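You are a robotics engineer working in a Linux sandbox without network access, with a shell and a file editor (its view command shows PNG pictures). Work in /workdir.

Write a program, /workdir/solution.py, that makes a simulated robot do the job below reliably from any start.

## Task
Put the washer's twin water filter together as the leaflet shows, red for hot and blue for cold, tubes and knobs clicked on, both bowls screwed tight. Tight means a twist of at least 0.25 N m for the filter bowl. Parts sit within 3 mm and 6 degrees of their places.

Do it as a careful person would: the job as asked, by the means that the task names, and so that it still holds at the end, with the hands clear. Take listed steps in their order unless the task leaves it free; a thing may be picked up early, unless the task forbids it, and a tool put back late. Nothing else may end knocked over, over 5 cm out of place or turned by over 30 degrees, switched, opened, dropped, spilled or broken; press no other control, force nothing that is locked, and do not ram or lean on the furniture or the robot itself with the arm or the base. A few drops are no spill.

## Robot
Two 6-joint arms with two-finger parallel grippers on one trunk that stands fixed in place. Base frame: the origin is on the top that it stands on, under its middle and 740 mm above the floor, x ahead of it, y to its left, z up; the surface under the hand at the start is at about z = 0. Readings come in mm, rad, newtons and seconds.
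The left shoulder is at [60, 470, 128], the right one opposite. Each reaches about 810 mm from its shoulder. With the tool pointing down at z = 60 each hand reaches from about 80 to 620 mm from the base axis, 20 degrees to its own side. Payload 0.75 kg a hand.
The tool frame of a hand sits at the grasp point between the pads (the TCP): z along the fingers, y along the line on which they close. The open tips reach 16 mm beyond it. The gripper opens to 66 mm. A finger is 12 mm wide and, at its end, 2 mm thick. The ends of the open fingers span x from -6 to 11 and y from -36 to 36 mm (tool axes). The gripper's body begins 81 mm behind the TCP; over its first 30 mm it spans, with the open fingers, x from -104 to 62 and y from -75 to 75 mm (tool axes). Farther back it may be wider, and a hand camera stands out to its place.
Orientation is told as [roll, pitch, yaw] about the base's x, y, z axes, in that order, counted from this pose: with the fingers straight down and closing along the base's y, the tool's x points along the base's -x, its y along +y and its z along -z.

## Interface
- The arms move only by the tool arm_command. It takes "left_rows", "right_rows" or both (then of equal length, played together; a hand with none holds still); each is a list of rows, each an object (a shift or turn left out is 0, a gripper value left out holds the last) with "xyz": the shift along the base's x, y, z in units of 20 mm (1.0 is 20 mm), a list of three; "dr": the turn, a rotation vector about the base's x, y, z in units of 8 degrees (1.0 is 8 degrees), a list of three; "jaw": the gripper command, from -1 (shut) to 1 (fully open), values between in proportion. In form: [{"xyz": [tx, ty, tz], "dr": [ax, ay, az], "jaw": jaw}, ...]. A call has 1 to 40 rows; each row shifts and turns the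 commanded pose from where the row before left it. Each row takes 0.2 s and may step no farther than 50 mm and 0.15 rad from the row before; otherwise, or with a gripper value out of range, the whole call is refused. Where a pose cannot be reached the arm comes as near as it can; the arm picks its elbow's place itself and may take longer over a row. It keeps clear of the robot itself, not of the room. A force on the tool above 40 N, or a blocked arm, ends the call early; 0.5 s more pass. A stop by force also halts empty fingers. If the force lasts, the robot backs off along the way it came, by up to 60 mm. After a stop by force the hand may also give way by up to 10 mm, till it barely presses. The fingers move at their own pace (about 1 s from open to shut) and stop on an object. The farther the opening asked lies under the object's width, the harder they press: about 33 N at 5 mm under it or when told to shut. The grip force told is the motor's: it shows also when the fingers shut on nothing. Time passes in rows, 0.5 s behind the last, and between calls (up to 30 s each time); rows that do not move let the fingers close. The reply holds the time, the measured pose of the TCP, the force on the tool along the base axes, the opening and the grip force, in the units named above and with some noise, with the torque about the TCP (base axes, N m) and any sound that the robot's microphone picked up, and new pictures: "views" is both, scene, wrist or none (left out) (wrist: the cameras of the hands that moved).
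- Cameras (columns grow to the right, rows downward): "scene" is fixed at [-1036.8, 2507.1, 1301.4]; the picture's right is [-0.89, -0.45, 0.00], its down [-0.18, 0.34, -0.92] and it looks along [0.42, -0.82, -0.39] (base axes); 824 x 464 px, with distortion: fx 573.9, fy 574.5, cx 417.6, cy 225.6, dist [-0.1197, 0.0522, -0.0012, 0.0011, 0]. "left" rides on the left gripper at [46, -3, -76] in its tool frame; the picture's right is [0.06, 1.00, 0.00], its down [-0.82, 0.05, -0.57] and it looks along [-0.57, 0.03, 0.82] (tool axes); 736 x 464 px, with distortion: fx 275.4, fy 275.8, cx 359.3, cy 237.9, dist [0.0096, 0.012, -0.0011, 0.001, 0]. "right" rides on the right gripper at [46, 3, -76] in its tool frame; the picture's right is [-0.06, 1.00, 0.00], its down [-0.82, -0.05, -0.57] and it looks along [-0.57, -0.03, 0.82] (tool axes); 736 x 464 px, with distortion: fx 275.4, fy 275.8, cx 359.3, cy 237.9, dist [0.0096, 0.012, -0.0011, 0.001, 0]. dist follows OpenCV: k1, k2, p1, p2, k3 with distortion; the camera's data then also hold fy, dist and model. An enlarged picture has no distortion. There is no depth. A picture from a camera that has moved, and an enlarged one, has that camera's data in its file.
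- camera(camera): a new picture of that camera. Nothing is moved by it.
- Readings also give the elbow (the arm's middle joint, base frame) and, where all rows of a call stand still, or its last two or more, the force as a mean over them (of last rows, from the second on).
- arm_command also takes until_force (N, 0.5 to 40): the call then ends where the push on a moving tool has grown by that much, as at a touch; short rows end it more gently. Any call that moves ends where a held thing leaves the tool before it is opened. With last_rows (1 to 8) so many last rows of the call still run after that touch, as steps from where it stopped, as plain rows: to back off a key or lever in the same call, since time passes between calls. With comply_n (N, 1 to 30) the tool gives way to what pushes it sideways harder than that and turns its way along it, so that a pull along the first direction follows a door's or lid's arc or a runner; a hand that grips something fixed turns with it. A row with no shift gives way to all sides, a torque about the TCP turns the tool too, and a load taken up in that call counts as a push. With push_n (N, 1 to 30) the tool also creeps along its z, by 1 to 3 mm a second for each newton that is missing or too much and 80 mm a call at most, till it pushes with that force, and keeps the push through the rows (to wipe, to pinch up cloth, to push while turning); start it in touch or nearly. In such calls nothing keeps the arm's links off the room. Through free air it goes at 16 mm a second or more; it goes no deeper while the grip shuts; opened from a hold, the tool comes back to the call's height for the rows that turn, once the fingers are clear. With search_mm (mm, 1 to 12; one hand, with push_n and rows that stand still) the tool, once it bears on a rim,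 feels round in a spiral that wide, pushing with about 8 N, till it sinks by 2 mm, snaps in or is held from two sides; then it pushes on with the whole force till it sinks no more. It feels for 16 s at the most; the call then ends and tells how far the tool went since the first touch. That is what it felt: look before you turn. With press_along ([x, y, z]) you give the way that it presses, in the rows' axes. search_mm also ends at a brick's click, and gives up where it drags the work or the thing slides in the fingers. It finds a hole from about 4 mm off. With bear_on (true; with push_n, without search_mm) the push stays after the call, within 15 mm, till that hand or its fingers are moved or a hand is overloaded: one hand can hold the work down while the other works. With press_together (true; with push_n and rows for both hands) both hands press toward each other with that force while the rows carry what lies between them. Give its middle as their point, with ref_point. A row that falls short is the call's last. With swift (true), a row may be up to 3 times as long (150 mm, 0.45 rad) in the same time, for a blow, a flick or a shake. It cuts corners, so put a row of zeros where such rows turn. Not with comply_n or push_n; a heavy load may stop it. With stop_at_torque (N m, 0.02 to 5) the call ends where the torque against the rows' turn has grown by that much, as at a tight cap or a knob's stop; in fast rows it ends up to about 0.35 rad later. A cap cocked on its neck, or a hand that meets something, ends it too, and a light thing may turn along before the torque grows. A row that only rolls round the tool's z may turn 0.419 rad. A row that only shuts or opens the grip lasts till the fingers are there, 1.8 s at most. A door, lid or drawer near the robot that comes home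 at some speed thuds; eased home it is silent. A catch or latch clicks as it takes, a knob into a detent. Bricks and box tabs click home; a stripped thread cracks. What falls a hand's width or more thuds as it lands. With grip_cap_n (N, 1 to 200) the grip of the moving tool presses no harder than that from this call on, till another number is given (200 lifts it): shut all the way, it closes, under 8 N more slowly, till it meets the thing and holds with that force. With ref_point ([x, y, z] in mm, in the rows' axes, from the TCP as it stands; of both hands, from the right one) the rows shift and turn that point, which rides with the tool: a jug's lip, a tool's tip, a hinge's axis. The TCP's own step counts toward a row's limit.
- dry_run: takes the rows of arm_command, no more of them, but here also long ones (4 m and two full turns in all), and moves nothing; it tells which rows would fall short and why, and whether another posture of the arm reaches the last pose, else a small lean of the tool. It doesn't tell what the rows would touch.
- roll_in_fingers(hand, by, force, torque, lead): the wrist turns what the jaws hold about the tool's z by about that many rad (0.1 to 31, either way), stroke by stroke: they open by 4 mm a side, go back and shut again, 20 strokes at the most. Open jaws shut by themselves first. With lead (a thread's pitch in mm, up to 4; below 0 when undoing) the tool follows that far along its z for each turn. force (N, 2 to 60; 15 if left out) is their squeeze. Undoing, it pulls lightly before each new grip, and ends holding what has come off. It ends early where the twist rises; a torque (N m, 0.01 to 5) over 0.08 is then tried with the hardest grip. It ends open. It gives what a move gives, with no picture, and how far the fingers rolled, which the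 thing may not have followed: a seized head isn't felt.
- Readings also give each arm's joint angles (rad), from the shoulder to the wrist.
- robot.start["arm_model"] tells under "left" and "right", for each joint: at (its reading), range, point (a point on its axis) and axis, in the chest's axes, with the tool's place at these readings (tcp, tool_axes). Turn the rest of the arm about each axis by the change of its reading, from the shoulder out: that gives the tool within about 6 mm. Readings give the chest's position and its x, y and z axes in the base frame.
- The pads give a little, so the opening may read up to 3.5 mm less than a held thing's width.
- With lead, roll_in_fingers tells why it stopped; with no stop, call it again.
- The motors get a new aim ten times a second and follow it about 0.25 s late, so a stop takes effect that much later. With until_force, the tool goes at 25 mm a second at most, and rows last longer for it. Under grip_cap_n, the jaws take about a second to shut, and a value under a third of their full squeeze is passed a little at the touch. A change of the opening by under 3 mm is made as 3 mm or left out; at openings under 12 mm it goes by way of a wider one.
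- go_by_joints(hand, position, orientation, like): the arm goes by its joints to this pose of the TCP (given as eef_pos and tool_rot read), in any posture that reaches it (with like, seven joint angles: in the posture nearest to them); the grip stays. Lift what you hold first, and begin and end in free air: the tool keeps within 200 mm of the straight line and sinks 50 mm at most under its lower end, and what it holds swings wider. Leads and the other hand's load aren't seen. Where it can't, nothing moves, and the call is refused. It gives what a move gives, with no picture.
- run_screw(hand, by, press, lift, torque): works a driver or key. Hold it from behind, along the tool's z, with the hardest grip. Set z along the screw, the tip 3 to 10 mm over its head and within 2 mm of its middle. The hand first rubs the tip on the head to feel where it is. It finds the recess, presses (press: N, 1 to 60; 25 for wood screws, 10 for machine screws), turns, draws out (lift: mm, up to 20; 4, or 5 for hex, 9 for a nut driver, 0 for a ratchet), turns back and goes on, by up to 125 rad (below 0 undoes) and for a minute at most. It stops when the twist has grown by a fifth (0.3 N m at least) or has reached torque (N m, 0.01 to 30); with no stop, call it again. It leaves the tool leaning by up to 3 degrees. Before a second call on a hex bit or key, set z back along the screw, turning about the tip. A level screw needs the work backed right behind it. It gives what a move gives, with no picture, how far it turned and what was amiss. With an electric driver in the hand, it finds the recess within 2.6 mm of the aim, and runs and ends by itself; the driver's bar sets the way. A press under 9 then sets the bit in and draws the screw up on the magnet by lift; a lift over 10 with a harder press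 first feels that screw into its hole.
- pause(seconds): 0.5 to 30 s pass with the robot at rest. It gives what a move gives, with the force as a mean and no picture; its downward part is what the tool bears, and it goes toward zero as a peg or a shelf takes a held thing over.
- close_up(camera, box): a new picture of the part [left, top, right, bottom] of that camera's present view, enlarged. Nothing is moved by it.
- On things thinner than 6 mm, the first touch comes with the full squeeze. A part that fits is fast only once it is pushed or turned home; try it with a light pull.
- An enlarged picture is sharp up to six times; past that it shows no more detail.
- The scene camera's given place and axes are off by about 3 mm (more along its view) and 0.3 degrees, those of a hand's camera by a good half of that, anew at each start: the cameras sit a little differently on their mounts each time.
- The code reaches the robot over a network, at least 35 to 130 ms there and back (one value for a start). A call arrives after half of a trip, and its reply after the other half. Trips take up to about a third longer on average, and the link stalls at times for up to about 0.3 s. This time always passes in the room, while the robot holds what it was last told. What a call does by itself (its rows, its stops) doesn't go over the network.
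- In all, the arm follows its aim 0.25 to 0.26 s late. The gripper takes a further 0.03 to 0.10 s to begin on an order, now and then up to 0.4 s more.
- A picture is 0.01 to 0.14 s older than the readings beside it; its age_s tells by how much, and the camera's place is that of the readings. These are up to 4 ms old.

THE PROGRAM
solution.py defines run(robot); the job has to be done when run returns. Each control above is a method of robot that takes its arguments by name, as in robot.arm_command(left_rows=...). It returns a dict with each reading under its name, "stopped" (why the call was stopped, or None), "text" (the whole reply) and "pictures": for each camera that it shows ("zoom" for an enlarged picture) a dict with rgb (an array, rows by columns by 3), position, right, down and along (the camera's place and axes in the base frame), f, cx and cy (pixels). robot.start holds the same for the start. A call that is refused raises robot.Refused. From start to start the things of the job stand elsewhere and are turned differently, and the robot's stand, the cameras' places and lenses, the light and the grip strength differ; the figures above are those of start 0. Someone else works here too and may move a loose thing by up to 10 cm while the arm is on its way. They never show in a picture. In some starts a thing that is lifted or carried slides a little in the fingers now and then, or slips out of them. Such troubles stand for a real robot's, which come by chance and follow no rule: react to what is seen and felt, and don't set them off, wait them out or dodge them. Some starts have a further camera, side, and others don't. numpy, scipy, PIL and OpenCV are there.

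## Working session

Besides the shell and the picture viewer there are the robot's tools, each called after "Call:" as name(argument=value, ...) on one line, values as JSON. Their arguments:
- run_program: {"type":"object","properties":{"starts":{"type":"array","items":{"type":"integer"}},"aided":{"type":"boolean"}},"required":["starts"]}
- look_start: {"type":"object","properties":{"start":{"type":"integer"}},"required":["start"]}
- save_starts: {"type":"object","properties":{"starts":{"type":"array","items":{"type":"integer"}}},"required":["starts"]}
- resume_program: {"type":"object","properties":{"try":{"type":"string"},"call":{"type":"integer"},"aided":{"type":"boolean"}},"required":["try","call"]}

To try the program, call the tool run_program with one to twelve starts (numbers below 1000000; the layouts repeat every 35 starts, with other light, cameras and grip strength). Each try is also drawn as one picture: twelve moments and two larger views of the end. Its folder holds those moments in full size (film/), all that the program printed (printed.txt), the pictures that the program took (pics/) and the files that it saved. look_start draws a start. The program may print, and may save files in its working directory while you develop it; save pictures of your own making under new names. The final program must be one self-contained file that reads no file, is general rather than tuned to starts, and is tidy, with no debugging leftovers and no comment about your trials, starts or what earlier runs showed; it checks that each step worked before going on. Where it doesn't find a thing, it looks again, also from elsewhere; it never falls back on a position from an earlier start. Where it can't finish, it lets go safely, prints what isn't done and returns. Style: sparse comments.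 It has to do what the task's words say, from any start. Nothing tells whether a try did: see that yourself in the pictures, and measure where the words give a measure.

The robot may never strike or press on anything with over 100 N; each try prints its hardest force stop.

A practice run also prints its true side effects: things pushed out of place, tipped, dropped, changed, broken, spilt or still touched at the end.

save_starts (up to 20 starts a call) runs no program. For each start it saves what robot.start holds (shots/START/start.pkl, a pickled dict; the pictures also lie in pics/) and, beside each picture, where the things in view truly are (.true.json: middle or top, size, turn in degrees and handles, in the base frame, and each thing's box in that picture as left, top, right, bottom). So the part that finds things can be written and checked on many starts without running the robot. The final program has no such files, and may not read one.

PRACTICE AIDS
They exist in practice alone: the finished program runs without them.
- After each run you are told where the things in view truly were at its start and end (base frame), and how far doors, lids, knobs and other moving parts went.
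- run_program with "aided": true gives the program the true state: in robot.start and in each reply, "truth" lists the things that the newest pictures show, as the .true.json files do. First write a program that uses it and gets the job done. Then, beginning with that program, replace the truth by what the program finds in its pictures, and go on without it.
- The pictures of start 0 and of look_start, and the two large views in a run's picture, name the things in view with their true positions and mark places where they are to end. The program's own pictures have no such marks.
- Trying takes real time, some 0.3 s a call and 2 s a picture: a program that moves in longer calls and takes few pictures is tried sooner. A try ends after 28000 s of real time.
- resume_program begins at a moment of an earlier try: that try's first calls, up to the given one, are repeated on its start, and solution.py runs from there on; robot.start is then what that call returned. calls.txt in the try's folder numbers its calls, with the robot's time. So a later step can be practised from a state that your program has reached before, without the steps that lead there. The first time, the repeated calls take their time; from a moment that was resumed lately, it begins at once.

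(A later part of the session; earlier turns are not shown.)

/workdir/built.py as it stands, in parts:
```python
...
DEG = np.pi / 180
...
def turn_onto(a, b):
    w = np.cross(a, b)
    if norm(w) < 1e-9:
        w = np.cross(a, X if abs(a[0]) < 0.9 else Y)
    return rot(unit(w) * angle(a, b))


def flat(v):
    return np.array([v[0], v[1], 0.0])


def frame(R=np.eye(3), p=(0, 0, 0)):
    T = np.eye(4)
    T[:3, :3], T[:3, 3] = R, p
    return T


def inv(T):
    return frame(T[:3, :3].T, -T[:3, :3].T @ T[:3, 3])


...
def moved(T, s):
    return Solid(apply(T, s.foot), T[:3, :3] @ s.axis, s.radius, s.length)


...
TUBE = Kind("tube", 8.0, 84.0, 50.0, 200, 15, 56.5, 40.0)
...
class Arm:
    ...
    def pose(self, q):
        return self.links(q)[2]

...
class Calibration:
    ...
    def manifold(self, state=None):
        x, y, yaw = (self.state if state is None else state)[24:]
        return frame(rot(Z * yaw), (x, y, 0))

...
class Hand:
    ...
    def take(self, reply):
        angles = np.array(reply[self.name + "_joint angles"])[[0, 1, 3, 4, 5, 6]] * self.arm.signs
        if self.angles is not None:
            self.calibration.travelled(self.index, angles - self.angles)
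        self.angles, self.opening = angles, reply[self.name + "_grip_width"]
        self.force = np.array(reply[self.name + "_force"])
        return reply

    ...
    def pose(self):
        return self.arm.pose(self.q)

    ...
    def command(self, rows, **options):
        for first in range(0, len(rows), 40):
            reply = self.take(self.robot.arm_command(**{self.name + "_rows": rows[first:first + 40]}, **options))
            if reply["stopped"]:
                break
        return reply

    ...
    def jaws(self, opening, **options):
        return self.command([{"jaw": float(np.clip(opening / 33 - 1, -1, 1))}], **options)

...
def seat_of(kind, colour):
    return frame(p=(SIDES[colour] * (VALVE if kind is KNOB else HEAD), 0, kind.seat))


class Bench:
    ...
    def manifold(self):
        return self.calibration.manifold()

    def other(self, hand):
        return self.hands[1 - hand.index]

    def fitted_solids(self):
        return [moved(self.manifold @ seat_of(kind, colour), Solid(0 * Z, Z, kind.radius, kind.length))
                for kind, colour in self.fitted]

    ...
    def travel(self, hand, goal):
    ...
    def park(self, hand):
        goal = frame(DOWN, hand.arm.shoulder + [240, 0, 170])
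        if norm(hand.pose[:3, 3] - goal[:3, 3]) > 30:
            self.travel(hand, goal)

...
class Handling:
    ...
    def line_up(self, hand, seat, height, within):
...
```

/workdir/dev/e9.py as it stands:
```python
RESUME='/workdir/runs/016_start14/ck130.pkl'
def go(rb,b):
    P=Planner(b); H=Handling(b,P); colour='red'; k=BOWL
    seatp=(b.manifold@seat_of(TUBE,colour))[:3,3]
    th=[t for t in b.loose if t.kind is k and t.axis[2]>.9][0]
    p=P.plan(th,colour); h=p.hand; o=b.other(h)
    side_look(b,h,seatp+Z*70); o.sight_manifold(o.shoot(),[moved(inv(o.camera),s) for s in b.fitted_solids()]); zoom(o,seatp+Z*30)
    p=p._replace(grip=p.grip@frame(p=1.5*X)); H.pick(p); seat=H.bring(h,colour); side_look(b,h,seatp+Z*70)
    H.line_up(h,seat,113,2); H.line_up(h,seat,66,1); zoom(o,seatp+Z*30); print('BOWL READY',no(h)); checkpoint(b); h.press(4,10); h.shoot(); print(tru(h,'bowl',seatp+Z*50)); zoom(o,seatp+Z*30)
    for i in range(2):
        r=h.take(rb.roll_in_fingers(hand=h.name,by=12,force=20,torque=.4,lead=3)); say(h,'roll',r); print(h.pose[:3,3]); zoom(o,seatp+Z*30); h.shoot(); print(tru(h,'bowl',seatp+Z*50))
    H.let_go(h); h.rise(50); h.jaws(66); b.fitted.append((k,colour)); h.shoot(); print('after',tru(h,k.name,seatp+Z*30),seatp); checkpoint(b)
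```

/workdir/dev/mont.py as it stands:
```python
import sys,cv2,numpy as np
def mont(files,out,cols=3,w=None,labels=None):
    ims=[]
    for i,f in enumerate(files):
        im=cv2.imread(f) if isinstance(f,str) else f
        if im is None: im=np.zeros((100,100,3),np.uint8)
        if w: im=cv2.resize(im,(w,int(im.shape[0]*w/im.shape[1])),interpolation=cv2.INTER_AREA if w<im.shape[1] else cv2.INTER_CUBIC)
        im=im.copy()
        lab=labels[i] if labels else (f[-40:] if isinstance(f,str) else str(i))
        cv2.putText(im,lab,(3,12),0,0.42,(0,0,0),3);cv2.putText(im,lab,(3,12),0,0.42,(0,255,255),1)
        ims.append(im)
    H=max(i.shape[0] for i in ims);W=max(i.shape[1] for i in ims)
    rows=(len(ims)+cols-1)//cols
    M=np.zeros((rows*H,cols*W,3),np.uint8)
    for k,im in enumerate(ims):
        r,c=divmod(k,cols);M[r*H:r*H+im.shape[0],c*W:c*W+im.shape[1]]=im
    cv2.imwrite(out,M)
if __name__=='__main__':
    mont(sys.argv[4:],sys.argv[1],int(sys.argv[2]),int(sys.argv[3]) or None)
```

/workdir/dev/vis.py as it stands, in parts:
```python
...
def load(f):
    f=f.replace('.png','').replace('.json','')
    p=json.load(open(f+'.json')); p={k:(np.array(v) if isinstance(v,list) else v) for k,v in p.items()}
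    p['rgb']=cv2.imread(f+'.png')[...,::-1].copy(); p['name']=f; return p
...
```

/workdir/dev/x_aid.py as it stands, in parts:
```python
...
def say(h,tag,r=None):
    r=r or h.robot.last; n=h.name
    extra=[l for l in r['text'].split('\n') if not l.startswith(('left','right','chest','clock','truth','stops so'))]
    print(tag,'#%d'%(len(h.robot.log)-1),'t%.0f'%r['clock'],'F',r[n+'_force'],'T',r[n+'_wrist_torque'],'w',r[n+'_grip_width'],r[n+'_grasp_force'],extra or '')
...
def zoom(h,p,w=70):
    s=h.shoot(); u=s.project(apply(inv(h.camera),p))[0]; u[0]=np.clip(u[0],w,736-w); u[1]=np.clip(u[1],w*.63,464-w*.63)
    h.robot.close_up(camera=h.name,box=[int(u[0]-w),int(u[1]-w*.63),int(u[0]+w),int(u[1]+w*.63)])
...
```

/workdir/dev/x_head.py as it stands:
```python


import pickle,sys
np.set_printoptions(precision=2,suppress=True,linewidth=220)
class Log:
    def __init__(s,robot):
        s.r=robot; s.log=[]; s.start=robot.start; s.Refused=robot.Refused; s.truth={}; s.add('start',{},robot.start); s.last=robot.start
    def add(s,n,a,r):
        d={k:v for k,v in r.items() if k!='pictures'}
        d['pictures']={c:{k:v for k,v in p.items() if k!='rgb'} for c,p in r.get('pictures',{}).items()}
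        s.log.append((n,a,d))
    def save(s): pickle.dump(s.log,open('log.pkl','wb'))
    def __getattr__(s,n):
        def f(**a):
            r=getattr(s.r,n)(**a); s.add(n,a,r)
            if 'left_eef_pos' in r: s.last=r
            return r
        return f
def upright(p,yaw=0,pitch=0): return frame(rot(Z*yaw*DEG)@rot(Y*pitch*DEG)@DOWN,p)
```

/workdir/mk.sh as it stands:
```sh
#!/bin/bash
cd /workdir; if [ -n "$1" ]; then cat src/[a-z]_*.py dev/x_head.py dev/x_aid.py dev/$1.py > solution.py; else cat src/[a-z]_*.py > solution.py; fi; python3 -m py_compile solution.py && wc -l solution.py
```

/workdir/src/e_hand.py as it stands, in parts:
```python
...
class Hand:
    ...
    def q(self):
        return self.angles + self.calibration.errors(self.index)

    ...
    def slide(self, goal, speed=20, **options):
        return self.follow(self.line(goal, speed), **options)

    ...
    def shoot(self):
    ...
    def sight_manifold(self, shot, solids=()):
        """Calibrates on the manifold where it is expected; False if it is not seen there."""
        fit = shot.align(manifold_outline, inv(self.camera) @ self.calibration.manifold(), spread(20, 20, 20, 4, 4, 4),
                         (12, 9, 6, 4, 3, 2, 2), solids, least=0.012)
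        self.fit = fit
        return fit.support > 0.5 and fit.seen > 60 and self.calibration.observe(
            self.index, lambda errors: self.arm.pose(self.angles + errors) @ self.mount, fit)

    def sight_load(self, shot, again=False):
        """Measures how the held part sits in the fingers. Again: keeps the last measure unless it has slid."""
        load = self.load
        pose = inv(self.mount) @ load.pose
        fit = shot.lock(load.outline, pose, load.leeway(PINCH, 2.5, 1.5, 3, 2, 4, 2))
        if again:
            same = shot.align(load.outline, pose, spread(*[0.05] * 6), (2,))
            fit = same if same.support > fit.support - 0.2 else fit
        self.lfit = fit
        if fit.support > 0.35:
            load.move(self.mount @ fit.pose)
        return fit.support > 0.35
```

View /tmp/m.png

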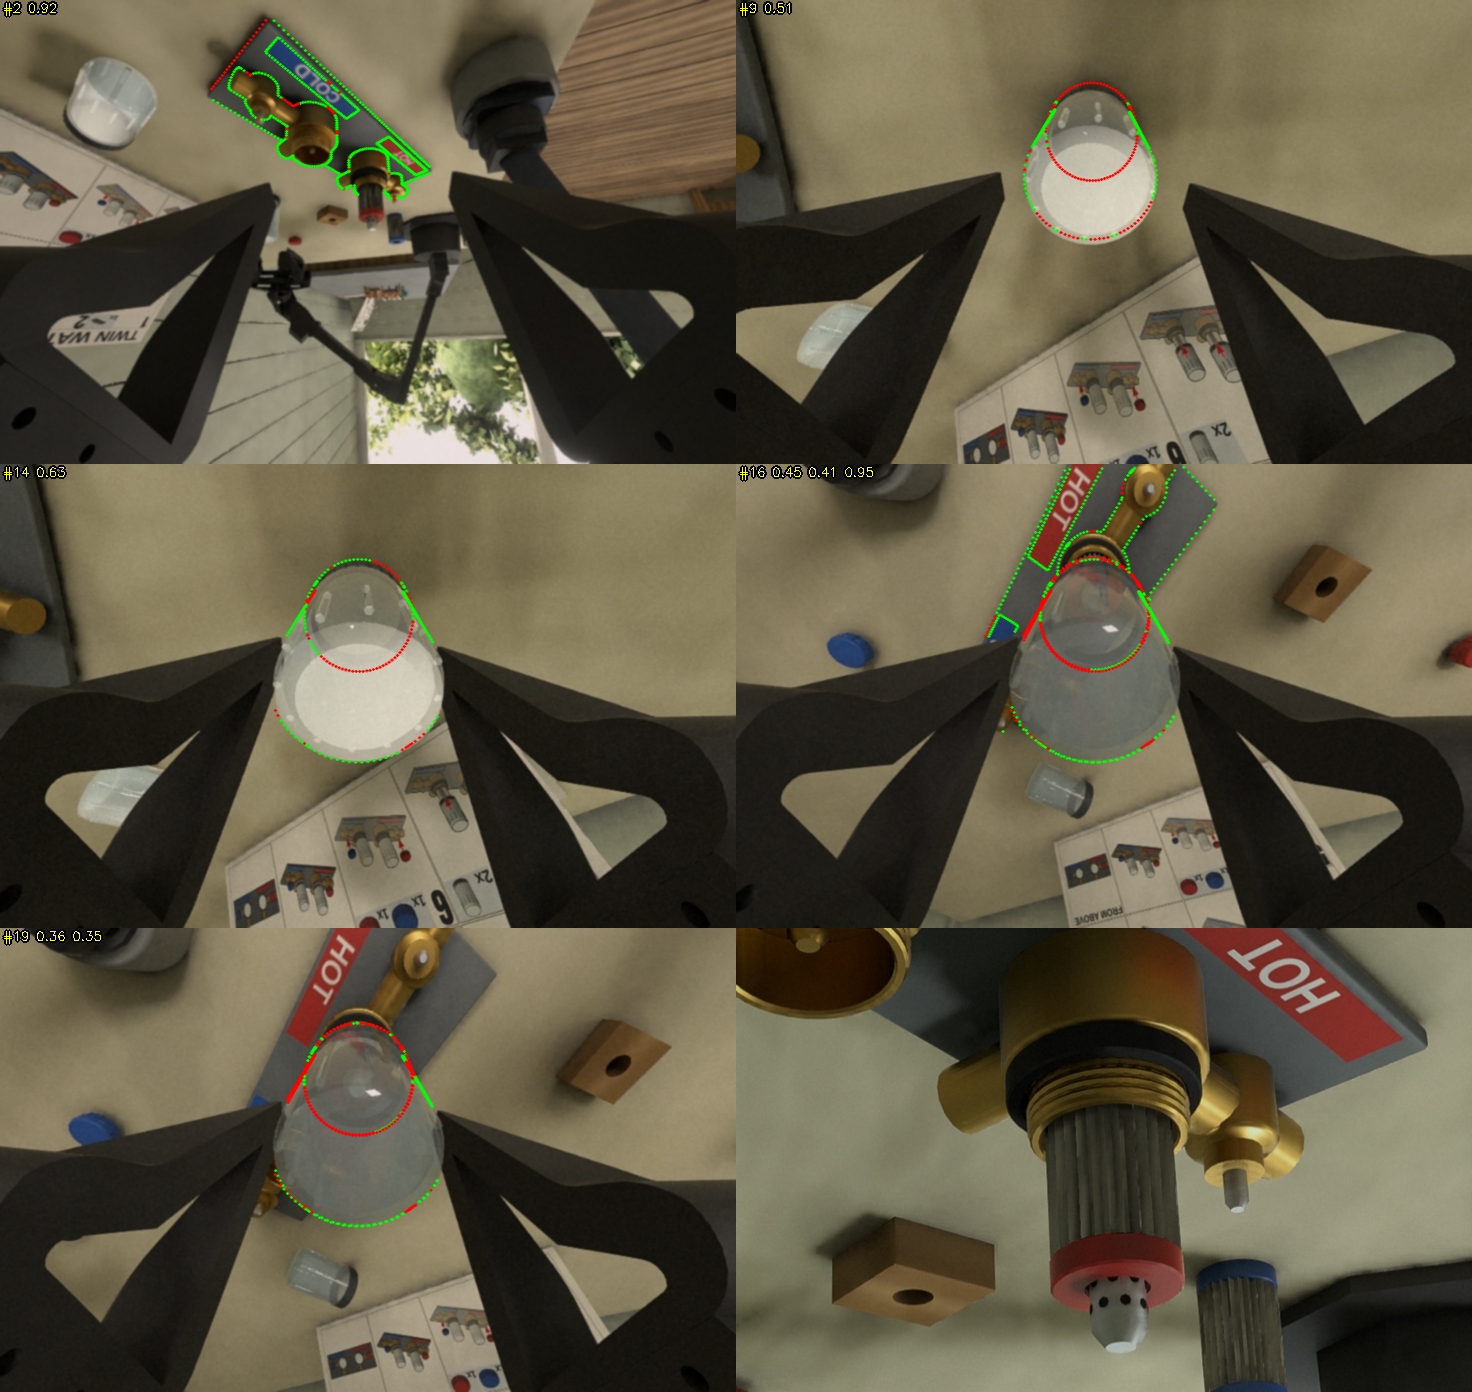

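```bash
cd /workdir; sed -i 's/fit.support > 0.35/fit.support > 0.2/g' src/e_hand.py; python3 - <<'E'
p='/workdir/dev/e9.py'; s=open(p).read()
s=s.replace("H.line_up(h,seat,66,1)","H.line_up(h,seat,70,1)")
s+='''    b.park(o)
    for z,a,pt in((230,0,0),(200,0,-30),(200,60,-20),(190,-80,-20),(150,-40,-45)):
        try:
            T=upright([0,0,0],a+np.arctan2(*(seatp-h.arm.shoulder)[1::-1])/DEG,pt); v=T[:3,:3]@[-np.sin(.45),0,np.cos(.45)]; T[:3,3]=seatp+Z*60-v*z-T[:3,:3]@[46,0,-76]
            b.travel(h,T); h.sight_manifold(h.shoot(),[moved(inv(h.camera),s) for s in b.fitted_solids()]); rb.close_up(camera=h.name,box=[200,20,520,222])
        except Trouble as e: print(e)
'''
open(p,'w').write(s)
E
./mk.sh e9
```

```text
1250 solution.py
```

Call:
resume_program(try="016_start14", call=130, aided=true)

```text
start 14: the program ran to its end; ended at 424 s after 66 calls; force stops 0; side effects: none; picture: runs/018_start14/film.png
truly, at the start (base frame, mm): filter manifold middle [194.0, 41.0, 31.0], turned -64.0 degrees; bowl seal middle [539.0, 319.0, 5.0], turned -13.0 degrees; red cartridge middle [325.0, -242.0, 34.0], turned -95.0 degrees; bowl seal middle [169.0, -354.0, 5.0], turned 81.0 degrees; blue cartridge middle [154.0, 351.0, 34.0], turned 160.0 degrees; strainer tube middle [289.0, 279.0, 42.0], turned -52.0 degrees; filter bowl middle [408.0, 176.0, 28.0], turned 129.0 degrees; red valve knob middle [447.0, 415.0, 11.0], turned 57.0 degrees; strainer tube middle [340.0, -341.0, 42.0], turned -129.0 degrees; filter bowl middle [406.0, -102.0, 28.0], turned -66.0 degrees; blue valve knob middle [110.0, -179.0, 11.0], turned 87.0 degrees; holder block middle [340.0, -341.0, 11.0], turned -129.0 degrees; holder block middle [289.0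, 279.0, 11.0], turned -52.0 degrees; leaflet middle [640.0, -1.0, 133.0], turned -86.0 degrees
truly, at the end (base frame, mm): filter manifold middle [193.0, 41.0, 31.0], turned -64.0 degrees; bowl seal middle [169.0, 93.0, 45.0], turned -39.0 degrees; red cartridge middle [167.0, 92.0, 74.0], turned -104.0 degrees; bowl seal middle [169.0, -354.0, 5.0], turned 81.0 degrees; blue cartridge middle [154.0, 351.0, 34.0], turned 160.0 degrees; strainer tube middle [167.0, 93.0, 83.0], turned -49.0 degrees; filter bowl middle [168.0, 93.0, 98.0], turned -1.0 degrees; red valve knob middle [447.0, 415.0, 11.0], turned 57.0 degrees; strainer tube middle [340.0, -341.0, 42.0], turned -129.0 degrees; filter bowl middle [406.0, -102.0, 28.0], turned -66.0 degrees; blue valve knob middle [110.0, -179.0, 11.0], turned 87.0 degrees; holder block middle [290.0, 278.0, 11.0], turned -52.0 degrees; holder block middle [340.0, -341.0, 11.0], turned -129.0 degrees
 sight #7 bowl 0.69/234 [395.51 182.5   50.85] ([397.0, 175.0, 46.0], 0)
 sight #9 bowl 0.62/230 [394.85 182.24  51.45] ([397.0, 175.0, 46.0], 0)
 load #14 0.62/206 [-1.75  0.65 37.46] [ 0.   -0.02 -1.  ] w 54.6
 load #16 0.44/206 [-1.74  0.66 37.46] [ 0.   -0.02 -1.  ] w 54.6
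  foot [  3.36   1.26 144.68] m 0.93/227 chi 1 [172.    95.5  190.17] ([172.0, 94.0, 187.0], 2)
 load #19 0.37/207 [-1.73  0.65 37.47] [ 0.   -0.02 -1.  ] w 54.6
  foot [  0.03   0.3  112.82] m 0.93/221 chi 1 [169.03  95.01 158.32] ([169.0, 93.0, 155.0], 2)
 load #21 0.27/207 [-1.73  0.65 37.47] [ 0.   -0.02 -1.  ] w 54.6
  foot [-0.1   1.93 68.62] m 0.93/213 chi 1 [169.05  96.09 114.12] ([169.0, 94.0, 111.0], 2)
 load #23 0.28/207 [-1.73  0.65 37.47] [ 0.   -0.02 -1.  ] w 54.6
  foot [-0.84  0.61 67.87] m 0.92/217 chi 1 [168.52  94.93 113.37] ([168.0, 93.0, 110.0], 2)
 load #25 0.27/207 [-1.73  0.63 37.48] [ 0.   -0.02 -1.  ] w 54.6
  foot [ 1.71  0.88 67.63] m 0.94/215 chi 1 [170.66  95.07 113.13] ([171.0, 93.0, 109.0], 2)
 load #27 0.30/206 [-1.73  0.62 37.48] [ 0.   -0.02 -1.  ] w 54.6
  foot [ 0.59 -0.19 67.03] m 0.94/216 chi 0 [169.73  94.14 112.53] ([170.0, 92.0, 109.0], 2)
 load #29 0.35/206 [-1.73  0.62 37.48] [ 0.   -0.02 -1.  ] w 54.6
  foot [-0.63 -0.85 70.64] m 0.92/216 chi 1 [168.74  93.42 116.14] ([169.0, 91.0, 113.0], 2)
 load #31 0.30/206 [-1.73  0.62 37.48] [ 0.   -0.02 -1.  ] w 54.6
  foot [ 1.66 -0.39 70.7 ] m 0.94/213 chi 0 [170.64  93.8  116.2 ] ([171.0, 92.0, 113.0], 2)
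BOWL READY #34
press 148.1 #35 t264 F [-1.0, 1.9, 0.9] T [-0.12, -0.15, 0.0] w 54.6 32.8 
([169.0, 90.0, 107.0], 2)
roll #39 t327 F [1.3, -3.9, 1.2] T [0.18, 0.0, 0.0] w 65.8 0.0 ['fingers rolled: 12.008', 'strokes: 5']
[163.52  92.18 150.37]
([168.0, 93.0, 102.0], 0)
roll #43 t391 F [-0.7, 2.2, 0.8] T [-0.12, -0.04, 0.01] w 65.6 0.0 ['fingers rolled: 7.156', 'strokes: 4']
[169.94  89.14 147.61]
([168.0, 93.0, 98.0], 0)
after ([169.0, 93.0, 45.0], 0) [168.86  93.37  40.  ]
```

```bash
cd /workdir; python3 - <<'E'
import pickle
L=pickle.load(open('runs/018_start14/log.pkl','rb'))
for i in(39,43):
    r=L[i][2]; print([l[:300] for l in r['text'].split('\n') if not l.startswith(('truth','right','chest'))]); print({k:v for k,v in r.items() if not k.startswith(('left','right','chest','text','truth','pictures'))})
E
ls runs/018_start14/pics/*zoom.png | tr '\n' ' '; python3 dev/mont.py /tmp/m.png 2 736 $(ls runs/018_start14/pics/*zoom.png | sed -n '2,7p')
```

```text
['clock: 327.0', 'left_eef_pos: [156.7, 83.4, 149.8]', 'left_tool_rot: [0.04, 0.0, -3.124]', 'left_force: [1.3, -3.9, 1.2]', 'left_mean force: [1.41, -4.5, 1.41]', 'left_wrist_torque: [0.18, 0.0, 0.0]', 'left_grip_width: 65.8', 'left_grasp_force: 0.0', 'left_joint angles: [1.321, 0.133, 0.0, 1.669, 0.009, 1.302, -1.806]', 'left_elbow: [84.1, 373.9, 418.0]', 'fingers rolled: 12.008', 'strokes: 5']
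{'stopped': None, 'clock': 327.0, 'fingers rolled': 12.008, 'strokes': 5}
['clock: 390.8', 'left_eef_pos: [163.2, 80.4, 146.3]', 'left_tool_rot: [0.011, 0.047, 2.033]', 'left_force: [-0.7, 2.2, 0.8]', 'left_mean force: [-0.31, 2.02, 0.35]', 'left_wrist_torque: [-0.12, -0.04, 0.01]', 'left_grip_width: 65.6', 'left_grasp_force: 0.0', 'left_joint angles: [1.311, 0.143, 0.0, 1.665, 0.002, 1.285, -2.941]', 'left_elbow: [86.1, 372.2, 416.0]', 'fingers rolled: 7.156', 'strokes: 4']
{'stopped': None, 'clock': 390.8, 'fingers rolled': 7.156, 'strokes': 4}
runs/018_start14/pics/162_zoom.png runs/018_start14/pics/195_zoom.png runs/018_start14/pics/199_zoom.png runs/018_start14/pics/203_zoom.png runs/018_start14/pics/208_zoom.png runs/018_start14/pics/217_zoom.png runs/018_start14/pics/220_zoom.png runs/018_start14/pics/224_zoom.png runs/018_start14/pics/227_zoom.png runs/018_start14/pics/230_zoom.png 
```

View /tmp/m.png

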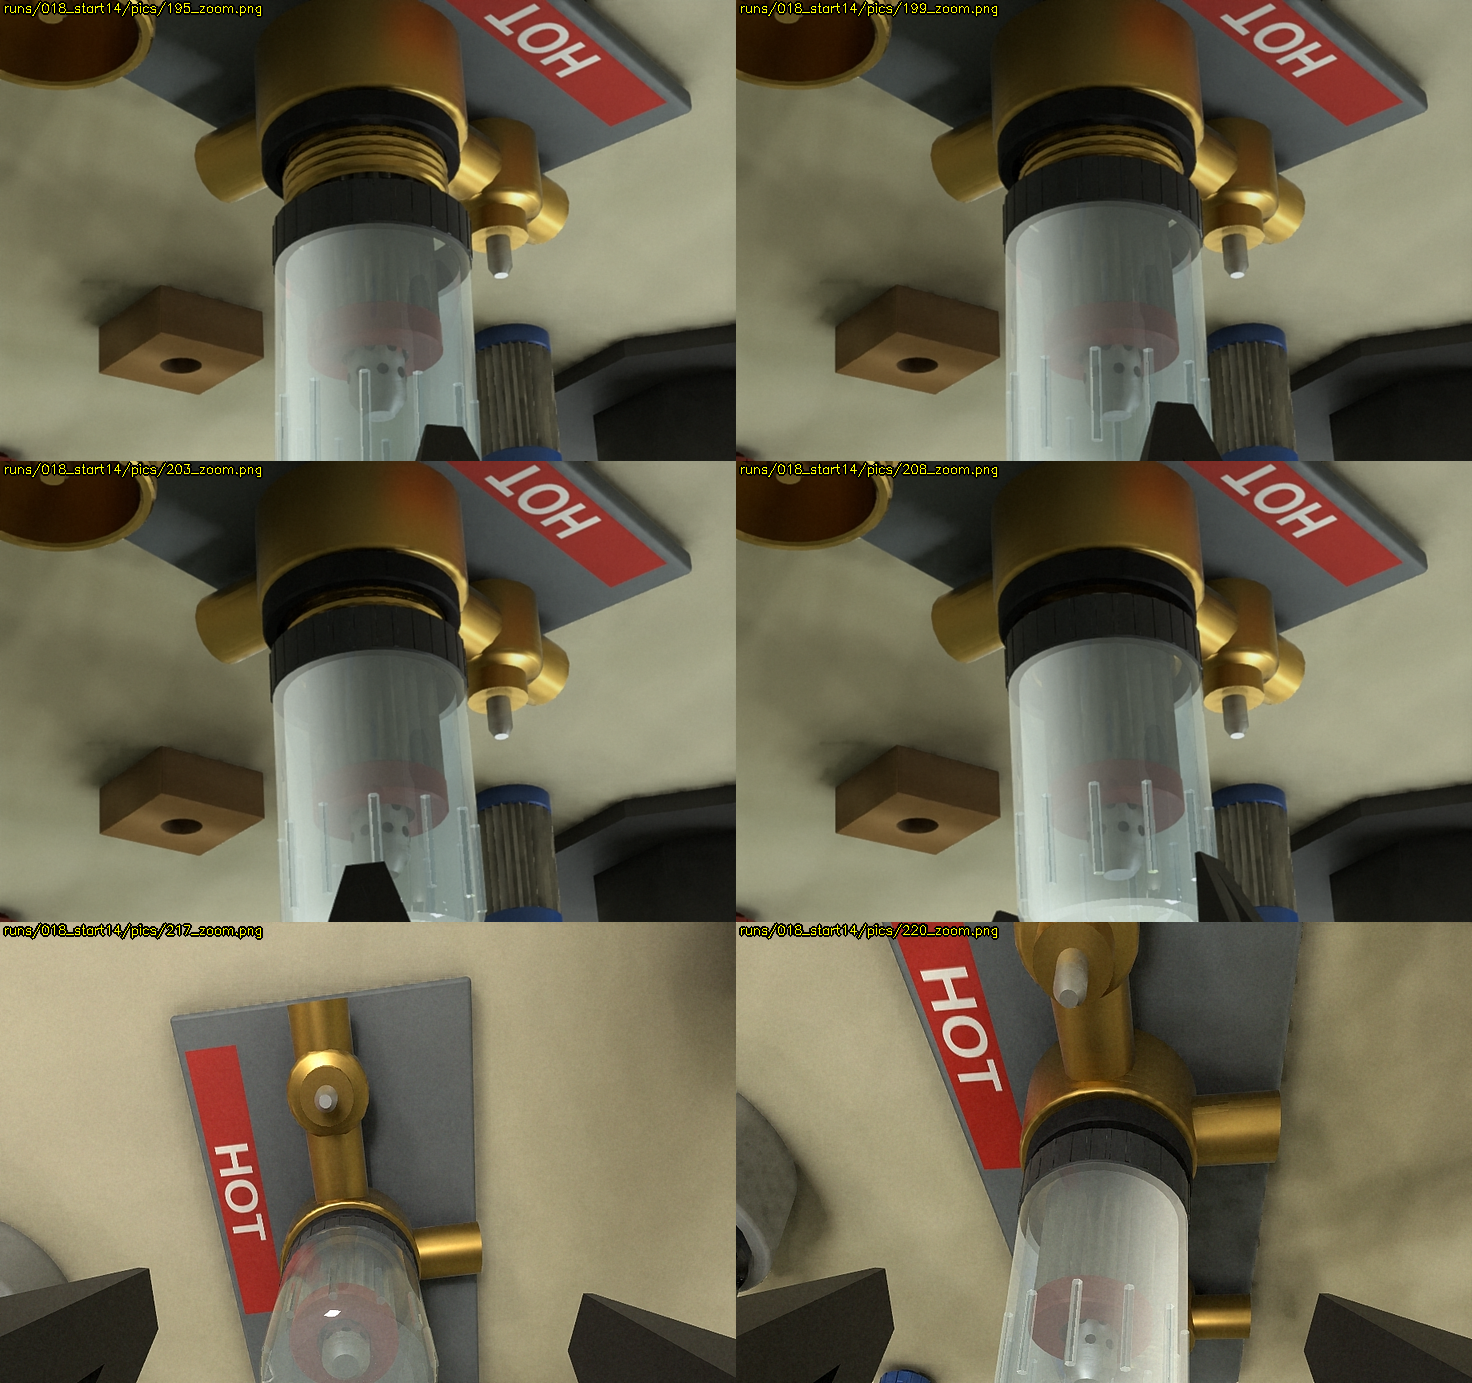

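```bash
cd /workdir; sed -n '163,178p' runs/018_start14/calls.txt | cut -c1-100; ls runs/018_start14/ck*
cat > dev/e10.py <<'E'
RESUME='/workdir/runs/018_start14/ck34.pkl'
def go(rb,b):
    h=b.hands[0]; o=b.other(h); seatp=(b.manifold@seat_of(TUBE,'red'))[:3,3]
    for i in range(2):
        r=h.take(rb.roll_in_fingers(hand=h.name,by=12,force=20,torque=.4,lead=3)); say(h,'roll',r); print(r['stopped'],h.pose[:3,3]); zoom(o,seatp+Z*30); h.shoot(); print([t for t in rb.last['truth'] if 'bowl' in t['name'] and t['centre'][2]>60])
        if r['stopped']: break
    h.jaws(0,grip_cap_n=200); say(h,'shut')
    for i in range(8):
        r=h.command([{'dr':[0,0,-.4]}],views='wrist'); print(r['left_wrist_torque'],r['left_force'],h.angles[5],[(t['centre'],t['yaw']) for t in rb.last['truth'] if ('bowl' in t['name'] and t['centre'][2]>60) or 'manif' in t['name']])
    h.jaws(66)
E
./mk.sh e10
```

```text
163 260.8 s arm_command
164 260.9 s close_up
165 263.5 s arm_command
166 264.2 s arm_command
167 265.1 s arm_command
168 265.2 s close_up
169 327.0 s roll_in_fingers
170 327.8 s arm_command
171 327.9 s close_up
172 328.7 s arm_command
173 390.8 s roll_in_fingers
174 391.6 s arm_command
175 391.7 s close_up
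176 392.5 s arm_command
177 393.3 s arm_command
178 394.9 s arm_command
runs/018_start14/ck34.pkl
runs/018_start14/ck50.pkl
1242 solution.py
```

Call:
resume_program(try="018_start14", call=173, aided=true)

```text
start 14: the program ran to its end; ended at 463 s after 14 calls; force stops 0; side effects: none; picture: runs/019_start14/film.png
truly, at the start (base frame, mm): filter manifold middle [194.0, 41.0, 31.0], turned -64.0 degrees; bowl seal middle [539.0, 319.0, 5.0], turned -13.0 degrees; red cartridge middle [325.0, -242.0, 34.0], turned -95.0 degrees; bowl seal middle [169.0, -354.0, 5.0], turned 81.0 degrees; blue cartridge middle [154.0, 351.0, 34.0], turned 160.0 degrees; strainer tube middle [289.0, 279.0, 42.0], turned -52.0 degrees; filter bowl middle [408.0, 176.0, 28.0], turned 129.0 degrees; red valve knob middle [447.0, 415.0, 11.0], turned 57.0 degrees; strainer tube middle [340.0, -341.0, 42.0], turned -129.0 degrees; filter bowl middle [406.0, -102.0, 28.0], turned -66.0 degrees; blue valve knob middle [110.0, -179.0, 11.0], turned 87.0 degrees; holder block middle [340.0, -341.0, 11.0], turned -129.0 degrees; holder block middle [289.0, 279.0, 11.0], turned -52.0 degrees; leaflet middle [640.0, -1.0, 133.0], turned -86.0 degrees
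truly, at the end (base frame, mm): filter manifold middle [193.0, 41.0, 31.0], turned -64.0 degrees; bowl seal middle [169.0, 93.0, 45.0], turned -39.0 degrees; red cartridge middle [167.0, 92.0, 74.0], turned -104.0 degrees; bowl seal middle [169.0, -354.0, 5.0], turned 81.0 degrees; blue cartridge middle [154.0, 351.0, 34.0], turned 160.0 degrees; strainer tube middle [167.0, 93.0, 83.0], turned -49.0 degrees; filter bowl middle [168.0, 93.0, 97.0], turned 149.0 degrees; red valve knob middle [447.0, 415.0, 11.0], turned 57.0 degrees; strainer tube middle [340.0, -341.0, 42.0], turned -129.0 degrees; filter bowl middle [406.0, -102.0, 28.0], turned -66.0 degrees; blue valve knob middle [110.0, -179.0, 11.0], turned 87.0 degrees; holder block middle [290.0, 278.0, 11.0], turned -52.0 degrees; holder block middle [340.0, -341.0, 11.0], turned -129.0 degrees
roll #1 t452 F [2.1, -2.5, 2.6] T [0.09, 0.07, 0.01] w 0.0 24.4 ['fingers rolled: 3.63', 'strokes: 3', 'stopped: the grip shut on nothing']
the grip shut on nothing [173.77  92.05 162.52]
[{'name': 'filter bowl', 'centre': [168.0, 93.0, 97.0], 'size': [57.0, 55.0, 91.0], 'yaw': 149.0, 'tilt': 0, 'foot_top_z': [51.0, 142.0]}]
shut #5 t455 F [0.9, -2.6, 0.5] T [0.05, 0.09, 0.0] w 0.0 23.7 
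[0.09, 0.05, 0.0] [0.1, -1.2, 1.1] -0.562 [([193.0, 41.0, 31.0], -64.0), ([168.0, 93.0, 97.0], 149.0)]
[0.04, -0.05, -0.04] [-1.0, 1.0, -0.1] -0.506 [([193.0, 41.0, 31.0], -64.0), ([168.0, 93.0, 97.0], 149.0)]
[0.09, -0.03, 0.02] [-0.5, 1.0, 0.1] -0.438 [([193.0, 41.0, 31.0], -64.0), ([168.0, 93.0, 97.0], 149.0)]
[0.0, -0.06, -0.02] [-0.2, 2.1, -0.3] -0.384 [([193.0, 41.0, 31.0], -64.0), ([168.0, 93.0, 97.0], 149.0)]
[-0.01, 0.0, 0.0] [-0.3, 0.5, 0.2] -0.326 [([193.0, 41.0, 31.0], -64.0), ([168.0, 93.0, 97.0], 149.0)]
[0.01, -0.03, 0.0] [-0.8, 1.0, 0.0] -0.262 [([193.0, 41.0, 31.0], -64.0), ([168.0, 93.0, 97.0], 149.0)]
[-0.02, -0.04, 0.01] [0.2, 1.2, -1.0] -0.208 [([193.0, 41.0, 31.0], -64.0), ([168.0, 93.0, 97.0], 149.0)]
[0.07, -0.01, 0.01] [-0.7, 1.1, -0.1] -0.147 [([193.0, 41.0, 31.0], -64.0), ([168.0, 93.0, 97.0], 149.0)]
```

```bash
cd /workdir; ls runs/019_start14 runs/019_start14/film runs/019_start14/pics; python3 - <<'E'
import pickle
for d in('018','019'):
  L=pickle.load(open(f'runs/{d}_start14/log.pkl','rb'))
  for i,(n,a,r) in enumerate(L):
    if 'left_eef_pos' in r and (d=='019' and i<6 or d=='018' and 33<i<47): print(d,i,n,r['clock'],r['left_eef_pos'],r['left_tool_rot'],r['left_joint angles'],r['left_grip_width'])
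E
```

```text
runs/019_start14:
calls.txt
film
film.png
log.pkl
pics
printed.txt
rec.pkl
solution.py

runs/019_start14/film:
00_213s.png
01_228s.png
02_228s.png
03_240s.png
04_253s.png
05_253s.png
06_327s.png
07_327s.png
08_391s.png
09_452s.png
10_452s.png
11_463s.png

runs/019_start14/pics:
210_right.json
210_right.png
211_zoom.json
211_zoom.png
212_left.json
212_left.png
214_left.json
214_left.png
215_left.json
215_left.png
216_left.json
216_left.png
217_left.json
217_left.png
218_left.json
218_left.png
219_left.json
219_left.png
220_left.json
220_left.png
221_left.json
221_left.png
018 35 arm_command 263.5 [161.1, 84.5, 147.2] [-0.044, -0.03, -0.542] [1.309, 0.127, 0.0, 1.684, 0.012, 1.279, 0.761] 54.6
018 36 arm_command 264.2 [161.1, 84.5, 147.2] [-0.044, -0.03, -0.542] [1.309, 0.127, 0.0, 1.684, 0.012, 1.279, 0.761] 54.6
018 37 arm_command 265.1 [161.1, 84.5, 147.2] [-0.044, -0.03, -0.542] [1.309, 0.127, 0.0, 1.684, 0.012, 1.279, 0.761] 54.6
018 39 roll_in_fingers 327.0 [156.7, 83.4, 149.8] [0.04, 0.0, -3.124] [1.321, 0.133, 0.0, 1.669, 0.009, 1.302, -1.806] 65.8
018 40 arm_command 327.8 [156.7, 83.5, 149.8] [0.04, 0.0, -3.124] [1.321, 0.133, 0.0, 1.669, 0.009, 1.302, -1.806] 65.8
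018 42 arm_command 328.7 [156.6, 83.5, 149.8] [0.04, 0.0, -3.124] [1.321, 0.133, 0.0, 1.669, 0.009, 1.302, -1.806] 65.8
018 43 roll_in_fingers 390.8 [163.2, 80.4, 146.3] [0.011, 0.047, 2.033] [1.311, 0.143, 0.0, 1.665, 0.002, 1.285, -2.941] 65.6
018 44 arm_command 391.6 [163.2, 80.4, 146.3] [0.011, 0.047, 2.033] [1.311, 0.143, 0.0, 1.665, 0.002, 1.285, -2.941] 65.6
018 46 arm_command 392.5 [163.1, 80.4, 146.2] [0.01, 0.045, 2.034] [1.311, 0.143, 0.0, 1.665, 0.002, 1.285, -2.941] 65.6
019 0 start 390.8 [163.2, 80.5, 146.2] [0.01, 0.048, 2.033] [1.311, 0.143, 0.0, 1.665, 0.002, 1.285, -2.941] 65.6
019 1 roll_in_fingers 452.2 [167.1, 83.5, 161.2] [-0.031, -0.058, -0.686] [1.304, 0.117, 0.0, 1.649, -0.007, 1.311, 0.618] 0.0
019 2 arm_command 453.0 [167.1, 83.6, 161.1] [-0.031, -0.058, -0.686] [1.304, 0.117, 0.0, 1.651, -0.009, 1.311, 0.618] 0.0
019 4 arm_command 453.9 [167.0, 83.6, 161.0] [-0.031, -0.058, -0.686] [1.304, 0.117, 0.0, 1.651, -0.009, 1.311, 0.618] 0.0
019 5 arm_command 454.7 [167.0, 83.7, 160.9] [-0.03, -0.058, -0.686] [1.304, 0.117, 0.0, 1.651, -0.009, 1.311, 0.618] 0.0
```

View /workdir/runs/019_start14/film.png

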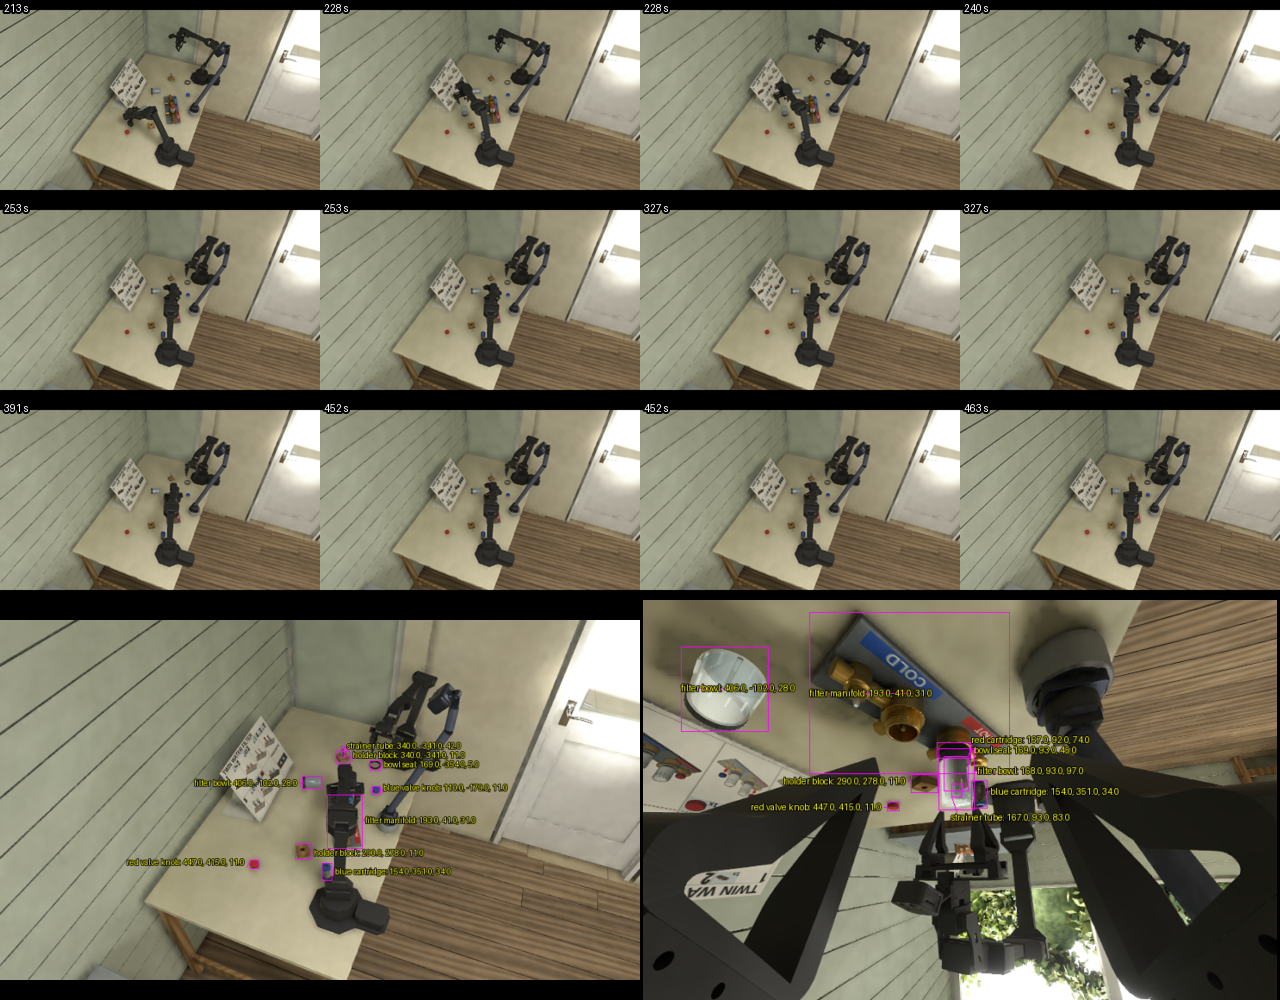

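```bash
cd /workdir; cat >> src/e_hand.py <<'E'

    def roll(self, by, pace, **options):
        """Turns the last joint alone, `pace` rad a row."""
        count = int(abs(by) / pace) + 1
        turn = self.arm.pose(self.angles + self.lead)[:3, 2] * by / count / (8 * DEG)
        reply = self.command([{"dr": list(turn)}] * count, **options)
        if options:
            self.way, self.lead = np.zeros(6), np.zeros(6)
        return reply
E
cat > dev/e10.py <<'E'
RESUME='/workdir/runs/018_start14/ck34.pkl'
def go(rb,b):
    h=b.hands[0]; o=b.other(h); seatp=(b.manifold@seat_of(TUBE,'red'))[:3,3]; h.load=None; h.lead[:]=0; h.way[:]=0
    def st(tag,r):
        h.shoot(); print(tag,'t%.0f'%r['clock'],r['stopped'],r['left_wrist_torque'],r['left_force'],r['left_grip_width'],h.q[5].round(2),h.pose[:3,3],h.pose[:3,2],[(t['centre'],t['yaw'],t['tilt']) for t in rb.last['truth'] if ('bowl' in t['name'] and t['centre'][2]>60) or 'manif' in t['name']])
    for i in range(8):
        r=h.roll(2.6-h.q[5],.14,stop_at_torque=.12,**({'push_n':3} if i==0 else {})); st('roll',r)
        if r['stopped']: break
        h.jaws(66); st('back',h.roll(-2.6-h.q[5],.4)) 
        T=frame(turn_onto(h.pose[:3,2],-Z)@h.pose[:3,:3],flat(seatp)+Z*135); h.slide(T,4); st('set',h.jaws(0))
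    for i in range(16):
        r=h.roll(.04,.05); st('step',r)
        if abs(r['left_wrist_torque'][2])>.6: break
    h.jaws(66); st('open',h.jaws(66)); zoom(o,seatp+Z*30)
E
./mk.sh e10
```

```text
1255 solution.py
```

Call:
resume_program(try="018_start14", call=166, aided=true)

```text
start 14: the program ran to its end; ended at 362 s after 45 calls; force stops 0; side effects: none; picture: runs/020_start14/film.png
truly, at the start (base frame, mm): filter manifold middle [194.0, 41.0, 31.0], turned -64.0 degrees; bowl seal middle [539.0, 319.0, 5.0], turned -13.0 degrees; red cartridge middle [325.0, -242.0, 34.0], turned -95.0 degrees; bowl seal middle [169.0, -354.0, 5.0], turned 81.0 degrees; blue cartridge middle [154.0, 351.0, 34.0], turned 160.0 degrees; strainer tube middle [289.0, 279.0, 42.0], turned -52.0 degrees; filter bowl middle [408.0, 176.0, 28.0], turned 129.0 degrees; red valve knob middle [447.0, 415.0, 11.0], turned 57.0 degrees; strainer tube middle [340.0, -341.0, 42.0], turned -129.0 degrees; filter bowl middle [406.0, -102.0, 28.0], turned -66.0 degrees; blue valve knob middle [110.0, -179.0, 11.0], turned 87.0 degrees; holder block middle [340.0, -341.0, 11.0], turned -129.0 degrees; holder block middle [289.0, 279.0, 11.0], turned -52.0 degrees; leaflet middle [640.0, -1.0, 133.0], turned -86.0 degrees
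truly, at the end (base frame, mm): filter manifold middle [193.0, 44.0, 31.0], turned -64.0 degrees; bowl seal middle [168.0, 95.0, 44.0], turned -39.0 degrees; red cartridge middle [168.0, 95.0, 74.0], turned -96.0 degrees; bowl seal middle [169.0, -354.0, 5.0], turned 81.0 degrees; blue cartridge middle [154.0, 351.0, 34.0], turned 160.0 degrees; strainer tube middle [168.0, 96.0, 83.0], turned -46.0 degrees; filter bowl middle [167.0, 96.0, 94.0], turned 160.0 degrees; red valve knob middle [447.0, 415.0, 11.0], turned 57.0 degrees; strainer tube middle [340.0, -341.0, 42.0], turned -129.0 degrees; filter bowl middle [406.0, -102.0, 28.0], turned -66.0 degrees; blue valve knob middle [110.0, -179.0, 11.0], turned 87.0 degrees; holder block middle [290.0, 278.0, 11.0], turned -52.0 degrees; holder block middle [340.0, -341.0, 11.0], turned -129.0 degrees
, 0.13, 0.05] [-0.3, -3.7, 0.2] 55.8 2.58 [168.1   95.83 134.45] [ 0.02  0.02 -1.  ] [([193.0, 43.0, 31.0], -64.0, 0), ([167.0, 95.0, 101.0], -132.0, 0)]
back t300 None [0.07, 0.03, 0.01] [2.5, -6.6, 0.3] 65.8 -2.57 [169.66  94.87 135.82] [-0.02  0.02 -1.  ] [([193.0, 43.0, 31.0], -64.0, 0), ([167.0, 95.0, 101.0], -132.0, 0)]
set t303 None [0.0, 0.18, 0.01] [1.5, -5.3, 0.5] 54.4 -2.58 [168.47  95.38 137.46] [ 0.01 -0.01 -1.  ] [([193.0, 43.0, 31.0], -64.0, 0), ([167.0, 95.0, 101.0], -131.0, 0)]
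roll t313 None [-0.08, -0.02, 0.04] [1.5, -7.2, 0.6] 54.6 2.57 [168.85  95.24 135.84] [ 0.03  0.01 -1.  ] [([193.0, 43.0, 31.0], -64.0, 0), ([167.0, 95.0, 99.0], -68.0, 0)]
back t318 None [0.04, -0.05, -0.02] [0.9, -6.4, -0.6] 65.6 -2.58 [168.08  95.34 137.87] [-0.    0.02 -1.  ] [([193.0, 43.0, 31.0], -64.0, 0), ([167.0, 95.0, 99.0], -68.0, 0)]
set t321 None [0.35, 0.01, -0.07] [1.4, -5.2, 0.4] 55.6 -2.58 [168.51  95.26 138.61] [ 0.   -0.01 -1.  ] [([193.0, 43.0, 31.0], -64.0, 0), ([167.0, 95.0, 99.0], -67.0, 0)]
roll t334 None [0.01, 0.03, 0.06] [1.6, -7.7, -0.2] 55.8 2.57 [169.01  95.48 136.67] [ 0.02  0.01 -1.  ] [([193.0, 43.0, 31.0], -64.0, 0), ([167.0, 95.0, 96.0], -3.0, 0)]
back t339 None [0.18, 0.0, -0.03] [1.7, -6.2, 0.4] 65.8 -2.57 [170.    95.08 139.31] [-0.01  0.01 -1.  ] [([193.0, 43.0, 31.0], -64.0, 0), ([167.0, 95.0, 96.0], -3.0, 0)]
set t343 None [0.28, 0.51, -0.04] [2.2, -7.4, -0.1] 54.4 -2.59 [168.95  95.81 137.16] [ 0.01 -0.01 -1.  ] [([193.0, 43.0, 31.0], -64.0, 0), ([167.0, 95.0, 96.0], -3.0, 0)]
roll t352 stopped in row 27 (left hand): the torque grew by the amount asked; the commanded pose is now the measured one [0.14, 0.42, -0.34] [1.2, 0.6, 0.1] 54.4 0.85 [168.86  96.13 135.85] [ 0.    0.02 -1.  ] [([193.0, 44.0, 31.0], -64.0, 0), ([167.0, 96.0, 94.0], 161.0, 0)]
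step t354 None [-0.07, 0.12, 0.01] [1.2, 0.0, -0.1] 54.4 0.85 [168.86  96.13 135.85] [ 0.    0.02 -1.  ] [([193.0, 44.0, 31.0], -64.0, 0), ([167.0, 96.0, 94.0], 161.0, 0)]
step t356 None [-0.08, 0.0, 0.27] [-0.5, 0.1, 0.2] 54.4 0.85 [168.86  96.13 135.85] [ 0.    0.02 -1.  ] [([193.0, 44.0, 31.0], -64.0, 0), ([167.0, 96.0, 94.0], 161.0, 0)]
step t357 None [-0.03, -0.28, 0.68] [-0.9, 0.2, 1.1] 54.4 0.85 [168.86  96.13 135.85] [ 0.    0.02 -1.  ] [([193.0, 44.0, 31.0], -64.0, 0), ([167.0, 96.0, 94.0], 160.0, 0)]
open t360 None [-0.02, -0.01, 0.03] [0.9, -0.3, 0.7] 65.6 0.93 [168.86  96.13 135.85] [ 0.    0.02 -1.  ] [([193.0, 44.0, 31.0], -64.0, 0), ([167.0, 96.0, 94.0], 160.0, 0)]
```

```bash
cd /workdir; head -5 runs/020_start14/printed.txt | cut -c1-260; grep -n "34[0-9]\.\|35[0-3]\." runs/020_start14/calls.txt
cat > dev/e10.py <<'E'
RESUME='/workdir/runs/018_start14/ck34.pkl'
def go(rb,b):
    h=b.hands[0]; h.load=None; h.lead[:]=0; h.way[:]=0
    r=h.roll(2.2,.14); q0=h.angles[5]; c=0
    for i in range(40):
        r=h.roll(.05,.06); c+=.05; print('%.2f %.3f'%(c,h.angles[5]-q0),r['left_wrist_torque'][2],end=' | ')
        if abs(r['left_wrist_torque'][2])>1.2: break
    say(h,'end'); h.jaws(66)
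E
./mk.sh e10
```

```text
roll t272 None [0.49, -0.03, 0.09] [1.0, 2.7, 6.0] 54.6 2.59 [170.95  94.66 145.58] [-0.02 -0.   -1.  ] [([194.0, 41.0, 31.0], -64.0, 0), ([167.0, 95.0, 104.0], 166.0, 3)]
back t277 None [0.17, -0.03, -0.02] [0.7, -4.0, 2.0] 65.6 -2.59 [167.17  92.33 140.23] [-0.04  0.02 -1.  ] [([194.0, 41.0, 31.0], -64.0, 0), ([168.0, 93.0, 104.0], 166.0, 0)]
set t280 None [0.16, 0.24, 0.02] [1.6, -5.2, 0.2] 55.6 -2.61 [168.94  94.43 135.97] [ 0.01 -0.   -1.  ] [([194.0, 41.0, 31.0], -64.0, 0), ([168.0, 93.0, 104.0], 166.0, 0)]
roll t295 None [0.05, 0.13, 0.05] [-0.3, -3.7, 0.2] 55.8 2.58 [168.1   95.83 134.45] [ 0.02  0.02 -1.  ] [([193.0, 43.0, 31.0], -64.0, 0), ([167.0, 95.0, 101.0], -132.0, 0)]
back t300 None [0.07, 0.03, 0.01] [2.5, -6.6, 0.3] 65.8 -2.57 [169.66  94.87 135.82] [-0.02  0.02 -1.  ] [([193.0, 43.0, 31.0], -64.0, 0), ([167.0, 95.0, 101.0], -132.0, 0)]
195:195 340.2 s arm_command
196:196 341.3 s arm_command
197:197 343.0 s arm_command
198:198 343.8 s arm_command
199:199 352.5 s arm_command
200:200 353.3 s arm_command
1249 solution.py
```

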